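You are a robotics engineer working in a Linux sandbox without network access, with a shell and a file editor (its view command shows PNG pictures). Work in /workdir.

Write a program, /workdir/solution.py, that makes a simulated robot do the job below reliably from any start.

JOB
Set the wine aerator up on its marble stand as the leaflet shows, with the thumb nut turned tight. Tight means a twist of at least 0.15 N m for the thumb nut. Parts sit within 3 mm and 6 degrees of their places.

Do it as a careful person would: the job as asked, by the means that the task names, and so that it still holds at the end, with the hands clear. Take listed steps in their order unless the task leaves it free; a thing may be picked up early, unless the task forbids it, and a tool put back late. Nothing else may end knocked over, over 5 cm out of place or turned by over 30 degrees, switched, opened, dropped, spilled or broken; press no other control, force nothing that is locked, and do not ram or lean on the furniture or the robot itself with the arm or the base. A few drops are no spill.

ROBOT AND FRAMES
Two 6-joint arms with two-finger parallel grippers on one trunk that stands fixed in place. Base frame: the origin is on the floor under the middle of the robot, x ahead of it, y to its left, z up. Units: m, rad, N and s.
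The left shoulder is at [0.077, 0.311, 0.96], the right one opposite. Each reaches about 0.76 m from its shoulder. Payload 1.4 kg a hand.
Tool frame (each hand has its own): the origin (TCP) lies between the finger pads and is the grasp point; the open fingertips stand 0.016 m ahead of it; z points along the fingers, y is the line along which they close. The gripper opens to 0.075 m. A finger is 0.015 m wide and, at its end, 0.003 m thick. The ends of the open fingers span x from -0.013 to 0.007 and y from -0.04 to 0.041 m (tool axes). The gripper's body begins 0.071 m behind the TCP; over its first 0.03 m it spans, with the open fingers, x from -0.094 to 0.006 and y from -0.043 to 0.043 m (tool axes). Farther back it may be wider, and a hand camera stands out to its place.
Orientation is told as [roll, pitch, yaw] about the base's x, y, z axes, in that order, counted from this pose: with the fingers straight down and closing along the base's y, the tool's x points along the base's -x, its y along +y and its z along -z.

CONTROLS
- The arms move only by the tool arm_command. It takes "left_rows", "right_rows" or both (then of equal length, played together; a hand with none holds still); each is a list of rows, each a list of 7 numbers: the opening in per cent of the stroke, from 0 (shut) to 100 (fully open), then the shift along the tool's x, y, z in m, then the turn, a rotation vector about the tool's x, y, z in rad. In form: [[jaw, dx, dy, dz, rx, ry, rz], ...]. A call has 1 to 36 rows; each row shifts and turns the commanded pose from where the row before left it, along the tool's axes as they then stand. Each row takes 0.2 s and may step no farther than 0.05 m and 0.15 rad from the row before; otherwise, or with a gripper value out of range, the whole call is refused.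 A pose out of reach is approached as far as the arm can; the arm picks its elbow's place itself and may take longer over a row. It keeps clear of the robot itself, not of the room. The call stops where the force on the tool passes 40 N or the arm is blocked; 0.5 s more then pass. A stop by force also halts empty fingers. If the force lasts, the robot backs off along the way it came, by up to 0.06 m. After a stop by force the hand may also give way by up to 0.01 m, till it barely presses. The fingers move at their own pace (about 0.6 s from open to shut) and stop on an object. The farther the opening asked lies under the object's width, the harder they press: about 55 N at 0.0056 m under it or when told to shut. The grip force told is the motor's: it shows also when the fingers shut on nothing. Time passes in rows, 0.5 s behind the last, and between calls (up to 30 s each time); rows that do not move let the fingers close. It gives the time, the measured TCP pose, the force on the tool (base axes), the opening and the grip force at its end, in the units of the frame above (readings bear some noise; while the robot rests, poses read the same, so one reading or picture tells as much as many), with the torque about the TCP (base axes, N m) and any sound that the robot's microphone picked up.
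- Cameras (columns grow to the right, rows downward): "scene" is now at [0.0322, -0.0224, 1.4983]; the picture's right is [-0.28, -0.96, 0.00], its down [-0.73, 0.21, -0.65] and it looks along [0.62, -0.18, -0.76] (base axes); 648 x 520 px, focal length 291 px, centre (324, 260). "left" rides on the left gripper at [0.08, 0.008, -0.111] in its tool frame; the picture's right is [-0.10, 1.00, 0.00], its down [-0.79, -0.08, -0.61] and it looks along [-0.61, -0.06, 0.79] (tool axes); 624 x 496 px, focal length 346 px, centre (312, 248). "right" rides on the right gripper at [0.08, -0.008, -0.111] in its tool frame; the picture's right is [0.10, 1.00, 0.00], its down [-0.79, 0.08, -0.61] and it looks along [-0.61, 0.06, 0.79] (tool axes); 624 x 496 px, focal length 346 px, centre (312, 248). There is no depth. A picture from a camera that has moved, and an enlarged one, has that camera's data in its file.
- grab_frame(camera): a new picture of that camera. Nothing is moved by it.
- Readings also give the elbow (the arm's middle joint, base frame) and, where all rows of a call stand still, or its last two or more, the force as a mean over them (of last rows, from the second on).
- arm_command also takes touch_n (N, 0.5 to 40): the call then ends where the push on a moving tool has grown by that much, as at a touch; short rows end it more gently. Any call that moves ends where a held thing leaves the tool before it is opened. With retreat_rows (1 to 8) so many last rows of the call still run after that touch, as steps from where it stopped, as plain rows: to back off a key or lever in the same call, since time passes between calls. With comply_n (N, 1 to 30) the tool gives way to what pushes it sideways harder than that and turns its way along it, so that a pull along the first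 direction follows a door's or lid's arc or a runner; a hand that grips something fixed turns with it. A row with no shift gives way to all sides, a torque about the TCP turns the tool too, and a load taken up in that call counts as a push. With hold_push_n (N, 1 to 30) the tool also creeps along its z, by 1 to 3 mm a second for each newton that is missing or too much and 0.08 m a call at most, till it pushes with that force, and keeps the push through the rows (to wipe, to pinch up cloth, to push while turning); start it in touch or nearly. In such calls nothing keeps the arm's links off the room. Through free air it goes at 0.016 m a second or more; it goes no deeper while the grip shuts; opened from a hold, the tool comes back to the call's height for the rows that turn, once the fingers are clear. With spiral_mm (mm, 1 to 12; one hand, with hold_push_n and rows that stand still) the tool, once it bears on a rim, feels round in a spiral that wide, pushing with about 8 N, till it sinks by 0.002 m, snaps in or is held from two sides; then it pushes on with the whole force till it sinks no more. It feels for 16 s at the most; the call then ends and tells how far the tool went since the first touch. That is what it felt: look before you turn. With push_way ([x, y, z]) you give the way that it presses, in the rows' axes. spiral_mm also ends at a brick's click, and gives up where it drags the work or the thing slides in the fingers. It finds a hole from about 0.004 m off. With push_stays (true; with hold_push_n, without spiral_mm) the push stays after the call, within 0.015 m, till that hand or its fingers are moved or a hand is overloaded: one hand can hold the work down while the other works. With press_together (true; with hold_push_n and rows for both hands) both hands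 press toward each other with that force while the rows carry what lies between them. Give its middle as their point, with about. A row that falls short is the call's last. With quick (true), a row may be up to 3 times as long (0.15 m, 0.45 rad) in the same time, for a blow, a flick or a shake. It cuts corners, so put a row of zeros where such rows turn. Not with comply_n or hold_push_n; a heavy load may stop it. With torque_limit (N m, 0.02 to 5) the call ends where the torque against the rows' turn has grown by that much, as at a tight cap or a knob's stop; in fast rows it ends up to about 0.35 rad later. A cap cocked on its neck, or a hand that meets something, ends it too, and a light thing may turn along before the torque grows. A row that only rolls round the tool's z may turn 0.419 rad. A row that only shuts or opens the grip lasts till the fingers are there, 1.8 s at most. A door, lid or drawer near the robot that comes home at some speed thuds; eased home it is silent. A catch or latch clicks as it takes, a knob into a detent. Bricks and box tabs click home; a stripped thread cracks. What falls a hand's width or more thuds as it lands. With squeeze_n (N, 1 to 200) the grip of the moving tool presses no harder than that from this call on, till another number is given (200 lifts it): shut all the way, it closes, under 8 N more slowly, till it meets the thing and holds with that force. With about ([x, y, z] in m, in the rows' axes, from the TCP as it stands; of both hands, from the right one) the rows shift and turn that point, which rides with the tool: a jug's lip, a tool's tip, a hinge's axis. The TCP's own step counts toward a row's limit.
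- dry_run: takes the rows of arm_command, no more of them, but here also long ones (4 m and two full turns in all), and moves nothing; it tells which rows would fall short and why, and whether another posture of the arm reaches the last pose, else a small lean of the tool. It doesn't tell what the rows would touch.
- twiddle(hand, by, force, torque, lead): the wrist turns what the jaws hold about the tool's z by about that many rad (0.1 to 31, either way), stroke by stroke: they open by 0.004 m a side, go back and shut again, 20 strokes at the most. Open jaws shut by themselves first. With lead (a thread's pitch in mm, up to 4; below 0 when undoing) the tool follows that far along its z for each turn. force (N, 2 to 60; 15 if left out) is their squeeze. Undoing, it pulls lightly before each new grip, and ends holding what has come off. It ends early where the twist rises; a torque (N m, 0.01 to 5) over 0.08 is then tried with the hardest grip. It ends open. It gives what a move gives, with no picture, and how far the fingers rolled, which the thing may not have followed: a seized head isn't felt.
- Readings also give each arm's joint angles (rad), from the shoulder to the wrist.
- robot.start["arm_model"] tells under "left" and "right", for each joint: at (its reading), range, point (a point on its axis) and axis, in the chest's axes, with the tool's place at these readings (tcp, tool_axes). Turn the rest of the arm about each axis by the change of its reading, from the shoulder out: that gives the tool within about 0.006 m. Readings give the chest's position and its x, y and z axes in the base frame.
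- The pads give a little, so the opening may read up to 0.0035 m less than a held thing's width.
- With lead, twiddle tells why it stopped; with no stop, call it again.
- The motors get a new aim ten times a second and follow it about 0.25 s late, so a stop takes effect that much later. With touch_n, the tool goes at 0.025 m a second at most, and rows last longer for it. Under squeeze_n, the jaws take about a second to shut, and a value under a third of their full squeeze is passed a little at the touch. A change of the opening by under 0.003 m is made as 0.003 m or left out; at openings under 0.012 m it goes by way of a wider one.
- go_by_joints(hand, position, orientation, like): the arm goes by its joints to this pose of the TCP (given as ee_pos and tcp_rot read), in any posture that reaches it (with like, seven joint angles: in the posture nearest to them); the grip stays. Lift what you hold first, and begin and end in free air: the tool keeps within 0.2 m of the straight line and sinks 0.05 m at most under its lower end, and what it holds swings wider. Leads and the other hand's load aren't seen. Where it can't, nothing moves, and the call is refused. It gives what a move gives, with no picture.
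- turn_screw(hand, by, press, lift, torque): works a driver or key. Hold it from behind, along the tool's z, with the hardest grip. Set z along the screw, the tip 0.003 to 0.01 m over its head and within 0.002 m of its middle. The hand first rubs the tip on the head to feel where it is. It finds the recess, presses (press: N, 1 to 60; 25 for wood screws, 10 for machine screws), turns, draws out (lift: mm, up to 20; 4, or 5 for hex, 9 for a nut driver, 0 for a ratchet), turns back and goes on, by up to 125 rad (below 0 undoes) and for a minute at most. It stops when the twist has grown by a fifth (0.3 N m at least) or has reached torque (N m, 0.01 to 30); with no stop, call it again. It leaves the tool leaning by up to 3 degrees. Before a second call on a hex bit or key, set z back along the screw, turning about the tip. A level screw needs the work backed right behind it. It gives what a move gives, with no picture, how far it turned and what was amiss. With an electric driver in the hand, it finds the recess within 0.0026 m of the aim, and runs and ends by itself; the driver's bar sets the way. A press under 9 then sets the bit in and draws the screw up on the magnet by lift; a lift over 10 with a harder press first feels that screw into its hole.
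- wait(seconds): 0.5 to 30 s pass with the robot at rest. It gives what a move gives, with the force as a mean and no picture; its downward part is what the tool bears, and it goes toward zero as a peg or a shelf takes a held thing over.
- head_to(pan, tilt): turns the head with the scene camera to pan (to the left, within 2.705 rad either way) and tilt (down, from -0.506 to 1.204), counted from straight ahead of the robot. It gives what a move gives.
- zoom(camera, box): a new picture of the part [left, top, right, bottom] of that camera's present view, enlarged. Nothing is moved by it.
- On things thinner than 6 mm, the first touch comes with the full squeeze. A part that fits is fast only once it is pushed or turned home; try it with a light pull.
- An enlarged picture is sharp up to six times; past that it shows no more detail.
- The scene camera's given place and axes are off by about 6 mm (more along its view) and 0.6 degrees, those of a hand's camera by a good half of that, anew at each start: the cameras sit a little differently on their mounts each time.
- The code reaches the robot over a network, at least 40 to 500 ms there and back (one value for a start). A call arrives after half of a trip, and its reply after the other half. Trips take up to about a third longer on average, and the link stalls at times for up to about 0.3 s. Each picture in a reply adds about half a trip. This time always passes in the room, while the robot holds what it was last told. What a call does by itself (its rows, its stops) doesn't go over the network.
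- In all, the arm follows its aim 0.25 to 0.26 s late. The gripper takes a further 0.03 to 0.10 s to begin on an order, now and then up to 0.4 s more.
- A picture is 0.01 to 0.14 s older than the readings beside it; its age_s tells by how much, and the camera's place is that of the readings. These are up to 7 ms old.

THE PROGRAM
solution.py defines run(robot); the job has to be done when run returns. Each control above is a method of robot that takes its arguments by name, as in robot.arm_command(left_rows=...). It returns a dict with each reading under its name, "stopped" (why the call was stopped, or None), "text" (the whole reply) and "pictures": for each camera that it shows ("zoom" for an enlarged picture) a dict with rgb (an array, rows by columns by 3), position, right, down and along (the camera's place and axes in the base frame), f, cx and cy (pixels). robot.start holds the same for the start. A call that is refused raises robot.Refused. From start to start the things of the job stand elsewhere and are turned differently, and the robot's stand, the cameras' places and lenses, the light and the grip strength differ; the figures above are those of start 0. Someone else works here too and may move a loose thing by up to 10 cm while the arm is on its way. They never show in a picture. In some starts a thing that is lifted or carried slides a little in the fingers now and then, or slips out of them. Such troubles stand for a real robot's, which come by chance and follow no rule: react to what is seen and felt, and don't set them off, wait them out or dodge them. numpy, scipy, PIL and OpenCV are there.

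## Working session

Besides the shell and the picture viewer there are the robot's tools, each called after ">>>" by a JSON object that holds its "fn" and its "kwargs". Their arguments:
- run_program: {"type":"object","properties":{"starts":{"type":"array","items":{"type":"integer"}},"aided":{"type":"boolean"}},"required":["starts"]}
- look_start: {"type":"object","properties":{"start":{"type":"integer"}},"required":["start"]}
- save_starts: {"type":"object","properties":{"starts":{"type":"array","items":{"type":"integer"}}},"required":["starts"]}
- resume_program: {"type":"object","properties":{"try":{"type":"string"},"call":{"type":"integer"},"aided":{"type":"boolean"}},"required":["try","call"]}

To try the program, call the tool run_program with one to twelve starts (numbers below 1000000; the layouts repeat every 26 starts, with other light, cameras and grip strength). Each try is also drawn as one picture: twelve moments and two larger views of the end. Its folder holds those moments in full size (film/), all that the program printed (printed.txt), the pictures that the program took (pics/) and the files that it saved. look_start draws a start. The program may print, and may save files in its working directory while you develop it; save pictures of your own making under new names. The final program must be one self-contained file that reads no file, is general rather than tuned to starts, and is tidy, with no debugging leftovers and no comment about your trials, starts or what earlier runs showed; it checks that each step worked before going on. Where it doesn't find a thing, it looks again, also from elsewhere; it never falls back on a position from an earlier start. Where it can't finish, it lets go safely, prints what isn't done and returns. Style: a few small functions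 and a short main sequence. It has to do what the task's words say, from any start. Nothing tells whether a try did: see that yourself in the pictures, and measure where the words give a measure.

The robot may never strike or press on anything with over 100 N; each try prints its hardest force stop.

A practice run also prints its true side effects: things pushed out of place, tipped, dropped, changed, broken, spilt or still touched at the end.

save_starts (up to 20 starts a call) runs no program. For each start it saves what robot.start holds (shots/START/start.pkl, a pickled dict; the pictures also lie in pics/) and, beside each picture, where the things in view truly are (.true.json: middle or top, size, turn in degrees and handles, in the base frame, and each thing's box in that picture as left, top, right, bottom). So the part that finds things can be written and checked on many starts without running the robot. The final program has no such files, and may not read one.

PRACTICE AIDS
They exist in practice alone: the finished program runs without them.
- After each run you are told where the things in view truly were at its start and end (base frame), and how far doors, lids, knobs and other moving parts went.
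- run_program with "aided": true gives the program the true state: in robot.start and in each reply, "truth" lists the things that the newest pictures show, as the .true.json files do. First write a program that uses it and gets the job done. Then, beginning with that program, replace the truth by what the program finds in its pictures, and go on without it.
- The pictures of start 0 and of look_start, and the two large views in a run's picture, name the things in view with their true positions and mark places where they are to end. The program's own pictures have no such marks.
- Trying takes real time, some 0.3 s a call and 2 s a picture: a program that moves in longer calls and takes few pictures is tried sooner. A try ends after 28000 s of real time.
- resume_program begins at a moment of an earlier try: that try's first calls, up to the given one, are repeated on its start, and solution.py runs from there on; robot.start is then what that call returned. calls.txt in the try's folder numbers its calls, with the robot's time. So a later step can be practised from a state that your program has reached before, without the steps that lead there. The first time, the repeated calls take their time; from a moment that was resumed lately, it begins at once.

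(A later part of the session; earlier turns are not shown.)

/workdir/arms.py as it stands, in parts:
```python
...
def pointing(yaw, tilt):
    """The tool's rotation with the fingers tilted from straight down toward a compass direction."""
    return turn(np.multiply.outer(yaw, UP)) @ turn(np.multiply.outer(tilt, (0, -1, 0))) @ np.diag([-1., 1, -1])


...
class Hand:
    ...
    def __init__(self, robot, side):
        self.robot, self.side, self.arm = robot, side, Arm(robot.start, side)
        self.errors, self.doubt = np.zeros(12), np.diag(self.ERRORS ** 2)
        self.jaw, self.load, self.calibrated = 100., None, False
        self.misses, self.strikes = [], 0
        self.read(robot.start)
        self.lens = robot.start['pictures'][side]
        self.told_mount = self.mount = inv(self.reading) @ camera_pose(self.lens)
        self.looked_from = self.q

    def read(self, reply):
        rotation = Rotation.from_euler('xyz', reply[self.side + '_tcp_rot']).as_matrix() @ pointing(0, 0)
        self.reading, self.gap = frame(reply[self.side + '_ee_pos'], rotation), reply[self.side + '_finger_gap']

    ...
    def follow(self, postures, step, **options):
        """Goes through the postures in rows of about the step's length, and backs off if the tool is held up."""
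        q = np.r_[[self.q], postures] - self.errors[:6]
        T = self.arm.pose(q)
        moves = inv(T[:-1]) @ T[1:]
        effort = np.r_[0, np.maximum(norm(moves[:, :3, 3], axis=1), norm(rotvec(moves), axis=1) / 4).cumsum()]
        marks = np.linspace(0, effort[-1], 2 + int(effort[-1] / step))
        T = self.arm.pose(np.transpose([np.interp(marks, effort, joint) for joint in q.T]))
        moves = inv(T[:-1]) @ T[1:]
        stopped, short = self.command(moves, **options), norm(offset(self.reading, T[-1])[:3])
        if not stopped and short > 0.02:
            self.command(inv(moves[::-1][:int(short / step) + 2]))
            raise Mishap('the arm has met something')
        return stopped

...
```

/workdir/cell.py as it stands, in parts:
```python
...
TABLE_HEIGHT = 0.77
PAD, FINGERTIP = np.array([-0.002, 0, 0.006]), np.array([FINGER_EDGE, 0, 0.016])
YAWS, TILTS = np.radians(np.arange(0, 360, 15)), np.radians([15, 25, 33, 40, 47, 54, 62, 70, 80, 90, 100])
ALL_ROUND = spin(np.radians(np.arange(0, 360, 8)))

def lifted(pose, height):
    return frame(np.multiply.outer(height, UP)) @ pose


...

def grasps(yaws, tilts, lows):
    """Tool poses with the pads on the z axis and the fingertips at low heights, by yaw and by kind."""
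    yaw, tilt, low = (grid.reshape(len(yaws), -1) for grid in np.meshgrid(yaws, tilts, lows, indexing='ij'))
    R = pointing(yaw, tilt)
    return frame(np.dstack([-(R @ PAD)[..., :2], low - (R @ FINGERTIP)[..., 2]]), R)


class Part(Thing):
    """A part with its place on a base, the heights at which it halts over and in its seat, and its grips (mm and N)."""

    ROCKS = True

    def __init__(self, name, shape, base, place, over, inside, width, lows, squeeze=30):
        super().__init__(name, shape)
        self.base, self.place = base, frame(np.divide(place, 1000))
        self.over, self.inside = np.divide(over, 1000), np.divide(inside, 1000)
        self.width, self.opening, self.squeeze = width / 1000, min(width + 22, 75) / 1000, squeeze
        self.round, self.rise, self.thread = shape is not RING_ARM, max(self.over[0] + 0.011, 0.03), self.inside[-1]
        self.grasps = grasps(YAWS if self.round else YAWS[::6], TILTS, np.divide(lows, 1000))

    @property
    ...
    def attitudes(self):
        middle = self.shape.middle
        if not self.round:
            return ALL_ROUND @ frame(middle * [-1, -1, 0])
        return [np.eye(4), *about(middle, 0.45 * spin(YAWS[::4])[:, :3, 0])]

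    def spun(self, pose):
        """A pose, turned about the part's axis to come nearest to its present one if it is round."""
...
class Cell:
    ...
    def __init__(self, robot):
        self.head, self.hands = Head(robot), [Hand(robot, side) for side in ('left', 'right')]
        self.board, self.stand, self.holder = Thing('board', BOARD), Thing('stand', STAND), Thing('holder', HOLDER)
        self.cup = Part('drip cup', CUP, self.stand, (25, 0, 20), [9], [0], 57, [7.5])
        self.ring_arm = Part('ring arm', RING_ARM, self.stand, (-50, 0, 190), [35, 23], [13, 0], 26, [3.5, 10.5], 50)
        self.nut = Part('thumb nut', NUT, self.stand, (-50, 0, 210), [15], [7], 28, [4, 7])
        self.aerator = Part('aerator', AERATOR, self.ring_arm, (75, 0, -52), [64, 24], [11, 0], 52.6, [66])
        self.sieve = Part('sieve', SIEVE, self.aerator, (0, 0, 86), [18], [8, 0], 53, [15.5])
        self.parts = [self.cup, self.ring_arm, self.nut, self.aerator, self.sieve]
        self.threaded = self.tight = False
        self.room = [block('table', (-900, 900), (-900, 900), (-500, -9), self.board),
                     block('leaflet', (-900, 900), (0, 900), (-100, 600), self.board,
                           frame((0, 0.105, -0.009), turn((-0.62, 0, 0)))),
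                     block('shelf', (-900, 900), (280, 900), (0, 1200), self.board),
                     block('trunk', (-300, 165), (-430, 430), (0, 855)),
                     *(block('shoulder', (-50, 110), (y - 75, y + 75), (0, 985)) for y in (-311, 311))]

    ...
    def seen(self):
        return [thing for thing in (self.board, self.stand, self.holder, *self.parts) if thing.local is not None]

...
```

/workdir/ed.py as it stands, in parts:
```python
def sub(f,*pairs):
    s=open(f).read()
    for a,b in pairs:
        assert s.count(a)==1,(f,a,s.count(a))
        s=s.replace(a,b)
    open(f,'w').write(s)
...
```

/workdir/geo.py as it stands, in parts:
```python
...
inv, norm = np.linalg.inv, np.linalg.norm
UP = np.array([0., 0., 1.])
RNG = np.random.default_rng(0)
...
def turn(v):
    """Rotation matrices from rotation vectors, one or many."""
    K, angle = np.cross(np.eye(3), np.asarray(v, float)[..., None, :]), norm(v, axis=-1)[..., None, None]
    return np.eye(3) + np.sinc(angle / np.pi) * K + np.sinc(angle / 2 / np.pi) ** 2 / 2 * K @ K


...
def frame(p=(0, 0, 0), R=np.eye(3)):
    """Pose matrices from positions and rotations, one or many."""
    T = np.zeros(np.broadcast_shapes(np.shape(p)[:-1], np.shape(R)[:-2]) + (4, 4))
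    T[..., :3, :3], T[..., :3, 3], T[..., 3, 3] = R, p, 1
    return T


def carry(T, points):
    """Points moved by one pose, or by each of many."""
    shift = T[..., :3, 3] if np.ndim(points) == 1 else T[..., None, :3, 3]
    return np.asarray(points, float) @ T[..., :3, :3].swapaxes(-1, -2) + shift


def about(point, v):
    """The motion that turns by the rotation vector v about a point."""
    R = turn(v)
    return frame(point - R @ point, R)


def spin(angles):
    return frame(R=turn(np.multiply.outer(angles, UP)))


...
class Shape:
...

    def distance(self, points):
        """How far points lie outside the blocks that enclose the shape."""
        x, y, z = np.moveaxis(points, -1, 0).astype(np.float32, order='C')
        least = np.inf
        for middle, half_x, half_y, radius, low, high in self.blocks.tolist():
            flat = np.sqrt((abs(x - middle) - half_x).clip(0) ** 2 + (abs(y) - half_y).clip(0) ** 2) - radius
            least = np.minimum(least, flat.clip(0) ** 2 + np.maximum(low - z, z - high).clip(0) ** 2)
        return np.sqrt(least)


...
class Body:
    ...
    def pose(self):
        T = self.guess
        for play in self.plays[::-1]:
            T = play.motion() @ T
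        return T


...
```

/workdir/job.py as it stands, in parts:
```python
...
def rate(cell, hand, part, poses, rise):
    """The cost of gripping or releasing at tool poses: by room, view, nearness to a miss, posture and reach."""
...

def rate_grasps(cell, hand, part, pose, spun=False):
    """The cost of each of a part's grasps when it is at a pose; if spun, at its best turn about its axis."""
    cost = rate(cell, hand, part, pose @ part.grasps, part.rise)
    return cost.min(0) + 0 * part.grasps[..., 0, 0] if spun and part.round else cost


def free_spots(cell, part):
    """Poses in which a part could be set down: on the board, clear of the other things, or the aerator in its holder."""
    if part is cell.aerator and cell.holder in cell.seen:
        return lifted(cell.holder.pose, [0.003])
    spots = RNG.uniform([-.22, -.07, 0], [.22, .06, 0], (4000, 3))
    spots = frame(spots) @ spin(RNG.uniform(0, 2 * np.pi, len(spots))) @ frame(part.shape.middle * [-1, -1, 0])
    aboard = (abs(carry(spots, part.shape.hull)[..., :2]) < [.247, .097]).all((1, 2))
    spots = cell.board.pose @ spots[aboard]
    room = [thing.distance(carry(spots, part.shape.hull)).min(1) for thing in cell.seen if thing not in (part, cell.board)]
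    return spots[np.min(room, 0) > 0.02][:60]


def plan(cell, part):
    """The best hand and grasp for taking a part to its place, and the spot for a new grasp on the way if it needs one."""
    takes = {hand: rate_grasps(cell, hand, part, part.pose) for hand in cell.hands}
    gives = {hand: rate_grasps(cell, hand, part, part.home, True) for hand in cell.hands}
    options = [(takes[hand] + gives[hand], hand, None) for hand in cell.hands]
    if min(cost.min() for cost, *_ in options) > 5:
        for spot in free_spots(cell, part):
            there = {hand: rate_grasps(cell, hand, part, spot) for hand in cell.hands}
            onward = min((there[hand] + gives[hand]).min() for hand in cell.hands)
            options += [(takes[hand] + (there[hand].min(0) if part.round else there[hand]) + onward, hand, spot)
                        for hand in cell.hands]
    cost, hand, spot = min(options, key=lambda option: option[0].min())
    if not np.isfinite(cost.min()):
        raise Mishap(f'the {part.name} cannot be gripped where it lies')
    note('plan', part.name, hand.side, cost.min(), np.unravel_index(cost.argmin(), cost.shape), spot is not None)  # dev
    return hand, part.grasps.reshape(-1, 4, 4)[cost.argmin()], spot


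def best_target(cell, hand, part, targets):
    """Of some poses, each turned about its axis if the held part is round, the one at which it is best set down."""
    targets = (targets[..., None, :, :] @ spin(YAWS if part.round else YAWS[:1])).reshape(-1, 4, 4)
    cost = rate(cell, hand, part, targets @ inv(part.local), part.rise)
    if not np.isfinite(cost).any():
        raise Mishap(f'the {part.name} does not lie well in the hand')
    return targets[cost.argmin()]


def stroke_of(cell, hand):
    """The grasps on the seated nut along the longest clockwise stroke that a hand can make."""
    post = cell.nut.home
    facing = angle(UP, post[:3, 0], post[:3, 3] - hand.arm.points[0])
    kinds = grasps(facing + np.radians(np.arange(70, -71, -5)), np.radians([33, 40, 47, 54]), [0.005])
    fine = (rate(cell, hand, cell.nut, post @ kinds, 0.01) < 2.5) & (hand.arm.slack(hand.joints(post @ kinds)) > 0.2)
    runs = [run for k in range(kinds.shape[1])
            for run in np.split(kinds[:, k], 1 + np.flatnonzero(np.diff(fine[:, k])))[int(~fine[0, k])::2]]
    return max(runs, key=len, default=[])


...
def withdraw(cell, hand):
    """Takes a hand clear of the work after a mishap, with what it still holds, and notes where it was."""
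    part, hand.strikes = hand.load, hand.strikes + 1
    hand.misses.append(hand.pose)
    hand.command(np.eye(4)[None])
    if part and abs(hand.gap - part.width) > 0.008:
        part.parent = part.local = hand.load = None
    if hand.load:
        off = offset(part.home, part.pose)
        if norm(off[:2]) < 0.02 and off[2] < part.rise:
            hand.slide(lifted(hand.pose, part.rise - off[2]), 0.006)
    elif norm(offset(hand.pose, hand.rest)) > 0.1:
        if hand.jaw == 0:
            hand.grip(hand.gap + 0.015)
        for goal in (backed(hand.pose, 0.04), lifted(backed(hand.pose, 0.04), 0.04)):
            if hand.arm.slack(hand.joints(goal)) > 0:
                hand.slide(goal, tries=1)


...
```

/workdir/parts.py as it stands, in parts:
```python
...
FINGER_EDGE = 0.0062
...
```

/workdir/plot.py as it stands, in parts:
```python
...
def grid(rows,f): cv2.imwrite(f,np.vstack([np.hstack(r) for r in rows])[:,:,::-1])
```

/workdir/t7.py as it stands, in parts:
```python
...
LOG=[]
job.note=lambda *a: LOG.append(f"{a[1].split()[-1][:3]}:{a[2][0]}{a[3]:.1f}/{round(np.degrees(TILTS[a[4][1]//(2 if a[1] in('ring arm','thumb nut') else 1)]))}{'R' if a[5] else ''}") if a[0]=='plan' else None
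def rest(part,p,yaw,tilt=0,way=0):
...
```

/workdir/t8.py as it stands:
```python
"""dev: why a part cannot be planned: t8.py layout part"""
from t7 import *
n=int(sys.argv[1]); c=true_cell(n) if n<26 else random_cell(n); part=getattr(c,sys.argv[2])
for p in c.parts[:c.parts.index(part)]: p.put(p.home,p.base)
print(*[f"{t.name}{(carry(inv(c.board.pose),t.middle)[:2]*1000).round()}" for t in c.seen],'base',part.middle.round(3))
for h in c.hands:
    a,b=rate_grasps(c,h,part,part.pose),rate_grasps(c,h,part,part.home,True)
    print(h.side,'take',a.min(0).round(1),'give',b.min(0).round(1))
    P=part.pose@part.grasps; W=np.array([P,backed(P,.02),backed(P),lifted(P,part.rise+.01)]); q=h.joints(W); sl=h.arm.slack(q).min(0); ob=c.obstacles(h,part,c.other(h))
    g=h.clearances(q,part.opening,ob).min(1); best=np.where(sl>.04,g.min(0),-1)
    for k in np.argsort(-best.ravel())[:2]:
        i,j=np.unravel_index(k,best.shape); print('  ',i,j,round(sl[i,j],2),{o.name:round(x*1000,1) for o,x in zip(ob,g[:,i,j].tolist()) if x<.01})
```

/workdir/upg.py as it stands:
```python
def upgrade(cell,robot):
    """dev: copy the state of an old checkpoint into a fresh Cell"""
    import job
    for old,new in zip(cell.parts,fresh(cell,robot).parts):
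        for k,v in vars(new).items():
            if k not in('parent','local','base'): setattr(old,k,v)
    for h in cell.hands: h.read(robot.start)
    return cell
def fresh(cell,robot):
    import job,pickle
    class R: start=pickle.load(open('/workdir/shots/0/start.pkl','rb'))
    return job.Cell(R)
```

```bash
cd /workdir && python - <<'EOF'
from ed import *
sub('cell.py',
("""PAD, FINGERTIP = np.array([-0.002, 0, 0.006]), np.array([FINGER_EDGE, 0, 0.016])
YAWS, TILTS = np.radians(np.arange(0, 360, 15)), np.radians([15, 25, 33, 40, 47, 54, 62, 70, 80, 90, 100])
""","""PAD = np.array([-0.002, 0, 0.006])
YAWS, TILTS = np.radians(np.arange(0, 360, 15)), np.radians([15, 25, 33, 40, 47, 54, 62])
FLAT_TILTS = np.radians([72, 85, 100, -85, -70, -55, -40])
"""),
('''def grasps(yaws, tilts, lows):
    """Tool poses with the pads on the z axis and the fingertips at low heights, by yaw and by kind."""
    yaw, tilt, low = (grid.reshape(len(yaws), -1) for grid in np.meshgrid(yaws, tilts, lows, indexing='ij'))
    R = pointing(yaw, tilt)
    return frame(np.dstack([-(R @ PAD)[..., :2], low - (R @ FINGERTIP)[..., 2]]), R)
''','''def grasps(yaws, tilts, heights):
    """Tool poses with the pads on the z axis, by yaw and by kind."""
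    yaw, tilt, height = (grid.reshape(len(yaws), -1) for grid in np.meshgrid(yaws, tilts, heights, indexing='ij'))
    return lifted(frame(R=pointing(yaw, tilt)) @ frame(-PAD), height)
'''),
('''    """A part with its place on a base, the heights at which it halts over and in its seat, and its grips (mm and N)."""
''','''    """A part with its place on a base, the heights at which it halts over and in its seat, its grips, and the tilt at
    which it rests if it can lie on its side (mm, N and degrees)."""
'''),
("width, lows, squeeze=30):","width, heights, squeeze=30, side=None):"),
("""        self.grasps = grasps(YAWS if self.round else YAWS[::6], TILTS, np.divide(lows, 1000))
""","""        tilts = np.r_[TILTS, FLAT_TILTS] if side else TILTS
        self.grasps = grasps(YAWS if self.round else YAWS[::6], tilts, np.divide(heights, 1000))
        self.rests = [shape.resting(np.radians(tilt)) for tilt in ((0, side) if side else (0,))]
"""),
("""        middle = self.shape.middle
        if not self.round:
            return ALL_ROUND @ frame(middle * [-1, -1, 0])
        return [np.eye(4), *about(middle, 0.45 * spin(YAWS[::4])[:, :3, 0])]
""","""        if not self.round:
            return ALL_ROUND @ self.rests[0]
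        leaning = spin(YAWS[::4]) @ about(self.shape.middle, (0, 0.45, 0))
        return [np.eye(4), *leaning, *(turned @ lying for lying in self.rests[1:] for turned in ALL_ROUND)]
"""),
("57, [7.5])","57, [20.3])"),("26, [3.5, 10.5], 50)","26, [16.2, 23.2], 50)"),("28, [4, 7])","28, [16.7, 19.7], side=82)"),
("52.6, [66])","52.6, [78.7], side=71)"),("53, [15.5])","53, [28.2])"))
sub('geo.py',('''    def distance(self, points):
        """How far points lie outside''','''    def resting(self, tilt):
        """Its pose when it rests at a tilt with its middle over the origin."""
        tilted = frame(R=turn((0, tilt, 0))) @ frame(-self.middle)
        return frame(-carry(tilted, self.points)[:, 2].min() * UP) @ tilted

    def distance(self, points):
        """How far points lie outside'''))
sub('job.py',("np.radians([33, 40, 47, 54]), [0.005])","np.radians([33, 40, 47, 54]), [0.0176])"),
('''def rate_grasps(cell, hand, part, pose, spun=False):
    """The cost of each of a part's grasps when it is at a pose; if spun, at its best turn about its axis."""
    cost = rate(cell, hand, part, pose @ part.grasps, part.rise)
    return cost.min(0) + 0 * part.grasps[..., 0, 0] if spun and part.round else cost
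''','''def rate_grasps(cell, hand, part, pose):
    """The cost of each of a part's grasps when it is at a pose."""
    return rate(cell, hand, part, pose @ part.grasps, part.rise)


def at_best_turn(part, cost):
    """The cost of grasps when a round part is free to turn about its axis."""
    return cost.min(0) if part.round else cost
'''),
('''    """Poses in which a part could be set down: on the board, clear of the other things, or the aerator in its holder."""
    if part is cell.aerator and cell.holder in cell.seen:
        return lifted(cell.holder.pose, [0.003])
    spots = RNG.uniform([-.22, -.07, 0], [.22, .06, 0], (4000, 3))
    spots = frame(spots) @ spin(RNG.uniform(0, 2 * np.pi, len(spots))) @ frame(part.shape.middle * [-1, -1, 0])
    aboard = (abs(carry(spots, part.shape.hull)[..., :2]) < [.247, .097]).all((1, 2))
    spots = cell.board.pose @ spots[aboard]
    room = [thing.distance(carry(spots, part.shape.hull)).min(1) for thing in cell.seen if thing not in (part, cell.board)]
    return spots[np.min(room, 0) > 0.02][:60]
''','''    """Poses in which a part could be set down on the board, clear of the other things; the aerator stands in its holder."""
    spots = frame(RNG.uniform([-.22, -.07, 0], [.22, .06, 0], (4000, 3))) @ spin(RNG.uniform(0, 2 * np.pi, 4000))
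    spots = spots @ RNG.choice(part.rests[part is cell.aerator:], 4000)
    spots = cell.board.pose @ spots[(abs(carry(spots, part.shape.hull)[..., :2]) < [.247, .097]).all((1, 2))]
    room = [thing.distance(carry(spots, part.shape.hull)).min(1) for thing in cell.seen[1:] if thing is not part]
    spots = spots[np.min(room, 0) > 0.02][:60]
    return np.r_[lifted(cell.holder.pose, [0.003]), spots] if part is cell.aerator and cell.holder in cell.seen else spots
'''),
('''    gives = {hand: rate_grasps(cell, hand, part, part.home, True) for hand in cell.hands}
''','''    blind = np.where(part.grasps[..., 2, 0] > 0, np.inf, 0)
    gives = {hand: at_best_turn(part, rate_grasps(cell, hand, part, part.home)) + blind for hand in cell.hands}
'''),
('''            options += [(takes[hand] + (there[hand].min(0) if part.round else there[hand]) + onward, hand, spot)
                        for hand in cell.hands]
''','''            options += [(takes[hand] + at_best_turn(part, there[hand]) + onward, hand, spot) for hand in cell.hands]
'''),
("""    cost = rate(cell, hand, part, targets @ inv(part.local), part.rise)
""","""    cost = rate(cell, hand, part, targets @ inv(part.local), part.rise) - 3 * targets[:, 2, 2]
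"""),
("hand.misses.append(hand.pose)","hand.misses.append(hand.aim)"),("and notes where it was.","and notes where it was bound."))
sub('arms.py',("""        q = np.r_[[self.q], postures] - self.errors[:6]
""","""        q, self.aim = np.r_[[self.q], postures] - self.errors[:6], self.footing @ self.arm.pose(postures[-1])
"""),("        self.looked_from = self.q\n\n    def read","        self.looked_from, self.aim = self.q, self.pose\n\n    def read"))
sub('t7.py',("round(np.degrees(TILTS[","round(np.degrees(np.r_[TILTS,FLAT_TILTS]["),("{'R' if a[5] else ''}","{'R' if a[5] else ''}"))
sub('t8.py',("rate_grasps(c,h,part,part.home,True)","rate_grasps(c,h,part,part.home)"))
sub('upg.py',("    for h in cell.hands: h.read(robot.start)\n","    for h in cell.hands: h.read(robot.start); h.aim=h.pose\n    for b in fresh(cell,robot).room[3:]: cell.room=[r for r in cell.room if r.name!='trunk' or r.shape.blocks[0,2]>.3]+[b]*(len(cell.room)<6)\n"))
EOF
OPENBLAS_NUM_THREADS=1 python t8.py 19 nut; OPENBLAS_NUM_THREADS=1 python t7.py 19 14 7 0
```

```text
board[0. 0.] stand[ 4. 40.] holder[135. -45.] drip cup[29. 40.] ring arm[-1. 40.] thumb nut[ -82. -122.] aerator[136.  45.] sieve[ -0. -62.] base [0.258 0.091 0.773]
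left take [inf inf inf inf inf inf inf inf inf inf inf inf inf inf inf inf inf inf 1.3 1.2 0.8 0.7 1.8 1.7 inf inf inf inf] give [0.7 0.7 0.4 0.3 0.3 0.3 0.3 0.2 0.3 0.2 0.4 0.4 0.5 0.5 0.7 0.7 1.1 1.  inf inf inf inf 1.1 1.1 0.8 0.7 0.7 0.7]
   12 21 0.6 {'table': 5.4}
   12 20 0.61 {'table': 5.0}
right take [inf inf inf inf inf inf inf inf inf inf inf inf inf inf inf inf inf inf inf inf 0.9 0.8 1.6 1.5 inf inf inf inf] give [inf inf inf inf inf inf inf inf 0.5 0.5 0.4 0.3 0.5 0.4 0.6 0.6 0.8 0.8 1.5 1.4 inf inf inf inf inf inf inf inf]
   12 21 0.32 {'table': 5.4}
   12 20 0.31 {'table': 5.0}
19 ok cup:r1.1/40 arm:l1.9/15R arm:l1.1/15 nut:l2.3/-85R nut:l0.9/47 stroke:l27 aer:l0.7/47 sie:l0.6/33 33s
14 ok cup:r1.3/40 arm:l0.6/47 nut:l0.7/47 stroke:l23 aer:r1.1/62 sie:l1.1/62 17s
7 ok cup:l1.2/40 arm:l0.6/47 nut:l0.8/47 stroke:l23 aer:r0.6/54 sie:r0.8/54 16s
0 ok cup:r1.1/33 arm:l0.5/47 nut:l0.7/47 stroke:l25 aer:r0.4/47 sie:r0.5/47 18s
```

```bash
cd /workdir && ls && wc -l geo.py parts.py arms.py seeing.py cell.py job.py
```

```text
__pycache__
arms.py
build.py
cell.py
dev.py
doc.txt
drops.sh
dry.py
ed.py
emu.py
geo.py
harness.py
held.py
ins.py
job.py
kin.py
lay.py
lint.py
logs.py
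mis.sh
mont.py
nut.py
nut2.py
nut3.py
nut4.py
old
parts.py
pics
plot.py
res.py
resid.py
resume.json
runs
seeing.py
shots
slides.py
slips.py
solution.py
start0
strokes.py
stub.py
t3.py
t4.py
t5.py
t6.py
t7.py
t8.py
tmp
tr.sh
upg.py
viz.py
wall.py
  328 geo.py
   39 parts.py
  271 arms.py
  145 seeing.py
  286 cell.py
  322 job.py
 1391 total
```

```bash
cd /workdir && cat doc.txt geo.py parts.py
```

```text
"""Sets a wine aerator up on its stand: drip cup, ring arm, thumb nut (turned tight), aerator, sieve.

Things are found and measured by fitting the edges of their shapes to the pictures. The head finds them; the hand's
camera guides each grasp and each insertion. Every step is checked, and one that failed is tried again.
"""
from contextlib import suppress
from functools import partial
from itertools import product

import cv2
import numpy as np
from scipy.spatial.transform import Rotation

inv, norm = np.linalg.inv, np.linalg.norm
UP = np.array([0., 0., 1.])
RNG = np.random.default_rng(0)


def unit(v):
    return v / (norm(v, axis=-1, keepdims=True) + 1e-12)


def turn(v):
    """Rotation matrices from rotation vectors, one or many."""
    K, angle = np.cross(np.eye(3), np.asarray(v, float)[..., None, :]), norm(v, axis=-1)[..., None, None]
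    return np.eye(3) + np.sinc(angle / np.pi) * K + np.sinc(angle / 2 / np.pi) ** 2 / 2 * K @ K


def rotvec(R):
    return Rotation.from_matrix(R[..., :3, :3]).as_rotvec()


def frame(p=(0, 0, 0), R=np.eye(3)):
    """Pose matrices from positions and rotations, one or many."""
    T = np.zeros(np.broadcast_shapes(np.shape(p)[:-1], np.shape(R)[:-2]) + (4, 4))
    T[..., :3, :3], T[..., :3, 3], T[..., 3, 3] = R, p, 1
    return T


def carry(T, points):
    """Points moved by one pose, or by each of many."""
    shift = T[..., :3, 3] if np.ndim(points) == 1 else T[..., None, :3, 3]
    return np.asarray(points, float) @ T[..., :3, :3].swapaxes(-1, -2) + shift


def about(point, v):
    """The motion that turns by the rotation vector v about a point."""
    R = turn(v)
    return frame(point - R @ point, R)


def spin(angles):
    return frame(R=turn(np.multiply.outer(angles, UP)))


def offset(A, B):
    """The shift and the turn, in the base's axes, that lead from pose A to pose B."""
    return np.r_[B[:3, 3] - A[:3, 3], rotvec(B @ inv(A))]


def moved(T, v):
    return frame(T[:3, 3] + v[:3], turn(v[3:]) @ T[:3, :3])


# ---------------------------------------------------------------- shapes

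ANY, BRASS, RED, STEEL = range(4)


def sweep(profile, colour=ANY, x=0., half=(0, 0), sides=64):
    """Vertex grid of a (radius, height) profile, in mm, swept round a point or a rectangle."""
    a = (np.arange(sides) + .5) * 2 * np.pi / sides
    out = np.c_[np.cos(a), np.sin(a)]
    r, z = np.array(profile, float).T
    xy = (np.sign(out) * half + [x, 0])[:, None] + out[:, None] * r[:, None] / np.cos(np.pi / sides)
    wide = np.maximum(r[:-1], r[1:])
    blocks = [(x, *(np.add(half, w) if sides == 4 else half), w * (sides > 4), low, high)
              for w, low, high in zip(wide, z, z[1:]) if high > low]
    return np.dstack([xy, np.tile(z, (sides, 1))]) / 1000, colour, np.reshape(blocks, (-1, 6)) / 1000


class Shape:
    """Faces of some vertex grids, and points along their edges with the two faces' normals."""

    def __init__(self, *grids):
        quads, normals, edges = [], [], []
        for V, colour, _ in grids:
            W = np.roll(V, -1, 0)
            q = np.stack([V[:, :-1], W[:, :-1], W[:, 1:], V[:, 1:]], 2)
            n = unit(np.cross(q[:, :, 2] - q[:, :, 0], q[:, :, 3] - q[:, :, 1]))
            quads.append(q.reshape(-1, 4, 3))
            normals.append(n.reshape(-1, 3))
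            edges.append(np.stack([V[:, :-1], V[:, 1:], np.roll(n, 1, 0), n, np.full_like(n, colour)], 2))
            if np.allclose(V[:, 0], V[:, -1]):
                V, W, n = V[:, :-1], W[:, :-1], np.concatenate([n[:, -1:], n], 1)
            else:
                up = np.broadcast_to(UP, n[:, :1].shape)
                n = np.concatenate([-up, n, up], 1)
                for j, way in ((0, -1), (-1, 1)):
                    hub = np.broadcast_to(V[:, j].mean(0), V[:, j].shape)
                    quads.append(np.stack([hub, V[:, j], W[:, j], (W[:, j] + hub) / 2], 1)[:, ::way])
                    normals.append(way * up[:, 0])
            edges.append(np.stack([V, W, n[:, :-1], n[:, 1:], np.full_like(V, colour)], 2))
        self.quads, self.normals = np.concatenate(quads), np.concatenate(normals)
        E = np.concatenate([e.reshape(-1, 5, 3) for e in edges])
        count = np.ceil(norm(E[:, 1] - E[:, 0], axis=1) / 0.0015).astype(int)
        along = np.concatenate([(np.arange(n) + .5) / n for n in count])
        start, end, self.n1, self.n2, colours = np.repeat(E, count, 0).swapaxes(0, 1)
        self.points, self.tangents = start + along[:, None] * (end - start), unit(end - start)
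        self.colour, self.crease = colours[:, 0].astype(int), (self.n1 * self.n2).sum(1) < 0.9
        self.blocks = np.concatenate([blocks for *_, blocks in grids])
        self.hull = np.concatenate([V[::1 + len(V) // 9].reshape(-1, 3) for V, *_ in grids])
        self.middle = (self.points.min(0) + self.points.max(0)) / 2
        self.span = norm(np.ptp(self.points, axis=0))

    def resting(self, tilt):
        """Its pose when it rests at a tilt with its middle over the origin."""
        tilted = frame(R=turn((0, tilt, 0))) @ frame(-self.middle)
        return frame(-carry(tilted, self.points)[:, 2].min() * UP) @ tilted

    def distance(self, points):
        """How far points lie outside the blocks that enclose the shape."""
        x, y, z = np.moveaxis(points, -1, 0).astype(np.float32, order='C')
        least = np.inf
        for middle, half_x, half_y, radius, low, high in self.blocks.tolist():
            flat = np.sqrt((abs(x - middle) - half_x).clip(0) ** 2 + (abs(y) - half_y).clip(0) ** 2) - radius
            least = np.minimum(least, flat.clip(0) ** 2 + np.maximum(low - z, z - high).clip(0) ** 2)
        return np.sqrt(least)


class Play:
    """An unknown small motion about a pivot, with the shifts and turns that are to be expected."""

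    def __init__(self, pivot, shift=1., twist=1., axes=np.eye(3)):
        self.pivot, self.x, self.scale = np.array(pivot, float), np.zeros(6), np.zeros((6, 6))
        self.scale[:3, :3], self.scale[3:, 3:] = axes * shift, axes * twist
        self.doubt = np.eye(6)

    def motion(self):
        v = self.scale @ self.x
        return frame(v[:3]) @ about(self.pivot, v[3:])

    def flow(self, points):
        """How each point moves with each of the six unknowns."""
        arm = points - self.pivot - self.scale[:3] @ self.x
        return self.scale[:3] + np.cross(self.scale[3:].T, arm[:, None]).swapaxes(1, 2)


class Body:
    """A shape at a guessed pose, moved by some plays."""

    def __init__(self, shape, guess, *plays):
        self.shape, self.guess, self.plays = shape, guess, list(plays)

    @property
    def pose(self):
        T = self.guess
        for play in self.plays[::-1]:
            T = play.motion() @ T
        return T


def camera_pose(picture):
    axes = Rotation.from_matrix(np.c_[picture['right'], picture['down'], picture['along']])
    return frame(picture['position'], axes.as_matrix())


class View(Body):
    """A picture with its camera."""

    def __init__(self, picture, guess, *plays):
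        super().__init__(None, guess, *plays)
        self.rgb = picture['rgb']
        self.image = cv2.GaussianBlur(self.rgb.astype(np.float32), (0, 0), 0.9)
        self.f, self.centre = picture['f'], np.array([picture['cx'], picture['cy']]) - .5
        self.size, self.maps = np.array(self.image.shape[1::-1]), None

    def project(self, points):
        local = carry(inv(self.pose), points)
        return self.centre + self.f * local[..., :2] / np.maximum(local[..., 2:], 1e-3)

    def colours(self):
        """For each colour, the pixels at which an edge of it may lie."""
        r, g, b = np.moveaxis(self.image + 4, 2, 0)
        brass, red = (cv2.dilate(mask.astype(np.uint8), np.ones((5, 5))) > 0
                      for mask in ((r > 1.45 * b) & (g > 1.2 * b) & (r > g), (r > 1.5 * g) & (b > .95 * g)))
        return [r > 0, brass, red, ~brass]

    def distances(self):
        """For each colour and each of 12 directions, every pixel's distance from such an edge."""
        if self.maps is None:
            light = cv2.blur(self.image.mean(2), (7, 7))[..., None] + 25
            dx, dy = (cv2.Sobel(self.image, -1, *d) / light for d in ((1, 0), (0, 1)))
            edge = cv2.Canny((dx * 1000).astype(np.int16), (dy * 1000).astype(np.int16), 80, 160, L2gradient=True) > 0
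            xx, yy, xy = (cv2.GaussianBlur(v.sum(2), (0, 0), 1.2) for v in (dx * dx, dy * dy, dx * dy))
            way = np.arctan2(2 * xy, xx - yy) * 6 / np.pi
            masks = [edge & mask for mask in self.colours()]
            fits = [np.abs((way - k + 6) % 12 - 6) < 1.0 for k in range(12)]
            self.maps = np.array([[cv2.distanceTransform((~(m & f)).astype(np.uint8), cv2.DIST_L2, 3).clip(0, 60) * 4
                                   for f in fits] for m in masks]).astype(np.uint8)
        return self.maps


def hidden(view, points, bodies):
    """Which points lie behind a face of the bodies."""
    to_camera = inv(view.pose)
    points = carry(to_camera, points)
    u, out = (points[:, :2] / points[:, 2:]).astype(np.float32), np.zeros(len(points), bool)
    for body in bodies:
        T = to_camera @ body.pose
        q, n = carry(T, body.shape.quads), body.shape.normals @ T[:3, :3].T
        keep = ((q[:, 0] * n).sum(1) < 0) & (q[:, :, 2].min(1) > 0.01)
        if not keep.any():
            continue
        q, n = q[keep], n[keep]
        w = (q[..., :2] / q[..., 2:]).astype(np.float32)
        low, high = w.min(1), w.max(1)
        near = np.flatnonzero(((u >= low.min(0)) & (u <= high.max(0))).all(1) & ~out)
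        x, y = u[near, :1], u[near, 1:]
        i, j = np.nonzero((x >= low[:, 0]) & (x <= high[:, 0]) & (y >= low[:, 1]) & (y <= high[:, 1]))
        i = near[i]
        side, to = np.roll(w, -1, 1)[j] - w[j], u[i, None] - w[j]
        inside = (side[..., 0] * to[..., 1] - side[..., 1] * to[..., 0] <= 1e-12).all(1)
        out[i[inside & (((points[i] - q[j, 0]) * n[j]).sum(1) < -5e-5)]] = True
    return out


class Outline:
    """The edge points of a body that a view should show, their pixels and the normals there."""

    def __init__(self, view, body, scene, most=500, framed=True):
        shape, T = body.shape, body.pose
        sight = carry(inv(T), view.pose[:3, 3]) - shape.points
        a, b = (sight * shape.n1).sum(1) > 0, (sight * shape.n2).sum(1) > 0
        k = np.flatnonzero((a != b) | (a & shape.crease))
        points = carry(T, shape.points[k])
        u, depth = view.project(points), carry(inv(view.pose), points)[:, 2]
        seen = np.flatnonzero((depth > 0.03) & ((u > 4) & (u < view.size - 5) | (not framed)).all(1))
        seen = seen[::1 + len(seen) // (2 * most)]
        covered = hidden(view, points[seen], {body, *scene})
        seen, self.bare = seen[~covered], 1 - covered.sum() / (len(covered) + 1)
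        self.view, self.body, self.index = view, body, k[seen]
        self.points, self.u, self.depth = points[seen], u[seen], depth[seen]
        self.colour, self.weight = shape.colour[self.index], np.where((a != b)[self.index], 1, .5)
        along = unit(view.project(self.points + 1e-4 * shape.tangents[self.index] @ T[:3, :3].T) - self.u)
        self.normal = np.c_[-along[:, 1], along[:, 0]]

    def gain(self):
        """Pixels per metre that a point moves along the base's axes."""
        R, ray = self.view.pose[:3, :3], (self.u - self.view.centre) / self.view.f
        return (R.T[:2] - ray[:, :, None] * R.T[2]) * (self.view.f / self.depth)[:, None, None]

    def flow(self, play):
        sign = (play in self.body.plays) - (play in self.view.plays)
        return sign * self.gain() @ play.flow(self.points)

    def score(self, u, tolerance):
        """How well the outline, drawn at each of many sets of pixels, meets edges of its colours and directions."""
        x, y = ((u[..., k] + .5).astype(np.int32).clip(0, self.view.size[k] - 1) for k in (0, 1))
        way = np.round(np.arctan2(self.normal[:, 1], self.normal[:, 0]) * 12 / np.pi).astype(int) % 12
        near = np.clip(1 - (np.arange(256) / 4 / tolerance) ** 2, 0, 1).astype(np.float32)
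        return near[self.view.distances()[self.colour, way, y, x]] @ self.weight

    def edges(self, reach):
        """Offsets and strengths of the picture's edges along each normal."""
        steps = np.arange(-reach - 2, reach + 3)
        along = np.c_[self.normal[:, 1], -self.normal[:, 0]]
        line = self.u[:, None] + self.normal[:, None] * steps[:, None]
        profile = np.mean([cv2.remap(self.view.image, (line + t * along[:, None]).astype(np.float32), None,
                                     cv2.INTER_LINEAR, borderMode=cv2.BORDER_REPLICATE) for t in (-3, -1, 1, 3)], 0)
        slope = norm(profile[:, 2:] - profile[:, :-2], axis=2)
        before, peak, after = slope[:, :-2], slope[:, 1:-1], slope[:, 2:]
        place = steps[2:-2] + (after - before) / 2 / np.maximum(2 * peak - before - after, 1e-6)
        contrast = peak / (profile[:, 2:-2].mean(2) + 25)
        strength = np.clip((contrast - 0.03) / 0.15, 0, 1) * (peak >= before) * (peak > after)
        return np.where(strength > 0, place, 99), strength


def outlines(views, bodies, others=(), most=500):
    found = [Outline(view, body, [*bodies, *others], most) for view in views for body in bodies]
    return [o for o in found if len(o.u) > 5]


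def search(views, bodies, play, others=(), tries=2000):
    """Sets one play to where the bodies' outlines fall best on the pictures' edges."""
    found = outlines(views, bodies, others, 150)
    if not found:
        return
    flows = [o.flow(play).astype(np.float32) for o in found]
    across = np.concatenate([np.einsum('ni,nij->nj', o.normal, f) for o, f in zip(found, flows)])
    spread = across.T @ across / len(across)
    trials = RNG.normal(size=(tries, 6)) - play.x
    trials[0] = 0
    for tolerance in np.geomspace(max(np.sqrt(np.trace(spread)) / 3, 4), 2.5, 7):
        score = -0.002 * len(across) * ((trials + play.x) ** 2).sum(1)
        for o, flow in zip(found, flows):
            shifts = trials.astype(np.float32) @ flow.reshape(-1, 6).T
            score += o.score(o.u.astype(np.float32) + shifts.reshape(len(trials), -1, 2), tolerance)
        best = trials[np.argsort(-score)[:60]]
        jitter = np.linalg.cholesky(inv(spread * 12 / tolerance ** 2 + 3 * np.eye(6)))
        trials = np.r_[best, np.repeat(best, 20, 0) + RNG.normal(size=(1200, 6)) @ jitter.T]
    play.x += best[0]


def refine(views, bodies, others=(), widths=(4, 2, 1.2)):
    """Fits all plays together to the nearest edges; gives the outlines, each with the points that meet an edge."""
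    plays = list(dict.fromkeys(p for item in [*views, *bodies] for p in item.plays))
    for width in widths:
        found = outlines(views, bodies, others)
        if not found:
            return []
        J = np.concatenate([np.hstack([np.einsum('ni,nij->nj', o.normal, o.flow(p)) for p in plays]) for o in found])
        place, strength = map(np.concatenate, zip(*[o.edges(int(3 * width)) for o in found]))
        trust = np.concatenate([0.3 * o.weight ** 2 for o in found])
        x, step, rows = np.concatenate([p.x for p in plays]), np.zeros(J.shape[1]), np.arange(len(J))
        for scale in np.linspace(1, .6, 6) * width:
            miss = place - (J @ step)[:, None]
            weight = strength / (1 + (miss / scale) ** 2) ** 2
            pick = weight.argmax(1)
            w = weight[rows, pick] * trust / max(1, scale) ** 2
            doubt = inv((J.T * w) @ J + np.eye(len(x)))
            step = doubt @ (J.T @ (w * place[rows, pick]) - x)
        for play, k in zip(plays, range(0, len(x), 6)):
            play.x, play.doubt = play.x + step[k:k + 6], doubt[k:k + 6, k:k + 6]
    met = ((np.abs(miss) < 1.5) * np.minimum(3 * strength, 1)).max(1)
    for o, hits in zip(found, np.split(met, np.cumsum([len(o.u) for o in found]))):
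        o.hits = hits
    return found


def share(found):
    """The share of the outlines that the pictures show."""
    return sum(o.hits @ o.weight ** 2 for o in found) / (5 + sum(o.weight @ o.weight for o in found))
from geo import *

BOARD = Shape(sweep([(0, -9), (0, 0)], half=(250, 100), sides=4))
HOLDER = Shape(sweep([(23, 0), (23, 63), (19, 63), (19, 3)]))
STAND = Shape(sweep([(20, 0), (20, 18.5), (18.5, 20)], half=(60, 32), sides=32),
              sweep([(16, 20), (9, 28), (9, 182), (13, 187), (13, 190)], BRASS, -50),
              sweep([(6, 190), (6, 206.9), (4, 209.6)], BRASS, -50, sides=4),
              sweep([(3.85, 209.6), (3.85, 220), (2.85, 221)], ANY, -50, sides=32),
              sweep([(33.5, 20), (33.5, 25), (30.75, 25), (29.25, 23.5), (29.25, 20), (33.5, 20)], BRASS, 25))
CUP = Shape(sweep([(27, 0), (28.5, 2), (28.5, 18), (25.5, 18), (25.5, 10), (24.5, 7.4), (22.5, 5.2), (20, 4)], STEEL))
RING_ARM = Shape(sweep([(13, 0), (13, 20), (6.25, 20), (6.25, 0), (13, 0)], BRASS, sides=4),
                 sweep([(8, 0), (8, 8)], BRASS, 30.5, (9.5, 0), 4),
                 sweep([(28, 0), (28, 8), (19.7, 8), (18.2, 6.5), (18.2, 0), (28, 0)], BRASS, 75))
NUT = Shape(sweep([(9, 0), (9, 4), (14, 4), (14, 16), (11, 18)], BRASS))
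AERATOR = Shape(sweep([(5.2, 0), (5.2, 18), (17.5, 45), (17.5, 60), (26, 60), (26, 100), (23, 100), (23, 65)]),
                sweep([(26, 62), (26.3, 62), (26.3, 88), (26, 88), (26, 62)], RED))
SIEVE = Shape(sweep([(20.2, 0), (22.2, 2), (22.2, 14), (26.5, 14), (26.5, 24), (19, 24), (19, 3)], STEEL))

# Sections of a finger: z, least x, and the inner and outer y from its pad, in mm.
FINGER = np.array([(-63, -92, 3, 25), (-55, -78, 3.4, 25), (-37, -52, 2.4, 18), (-19, -35.7, 1.3, 10.3),
                   (-3, -21.3, .3, 5.9), (12, -7.8, 0, 3.4), (15, -4.4, 0, 2.7)]) / 1000
FINGER_EDGE = 0.0062


def finger_grid(side):
    z, back, inner, outer = FINGER.T
    front = np.full_like(z, FINGER_EDGE)
    corners = [(front, inner), (front, outer), (back, outer), (back, inner)]
    return np.array([np.c_[x, side * y, z] for x, y in corners[::side]]), ANY, np.zeros((0, 6))


FINGERS = {side: Shape(finger_grid(side)) for side in (1, -1)}
PALM = Shape(sweep([(45, -100), (45, -60)], ANY, -44, (6, 40), 4))
FINGER_POINTS = np.array([(x, y, z) for z, back, *ys in FINGER for y in ys
                          for x in np.linspace(back, FINGER_EDGE, 2 + int(-back / 0.02))])
# Balls round the gripper's body, the wrist and the camera: x, y, z and radius.
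BALLS = np.array([(x, y, -83, 26) for x in (-82, -57, -31, -6) for y in (-31, -10, 10, 31)]
                 + [(-44, y, -115, 45) for y in (-15, 15)] + [(-44, 0, -166, 55)]
                 + [(25, 0, -120, 20), (55, 0, -120, 20), (87, 0, -120, 24)]) / 1000
```

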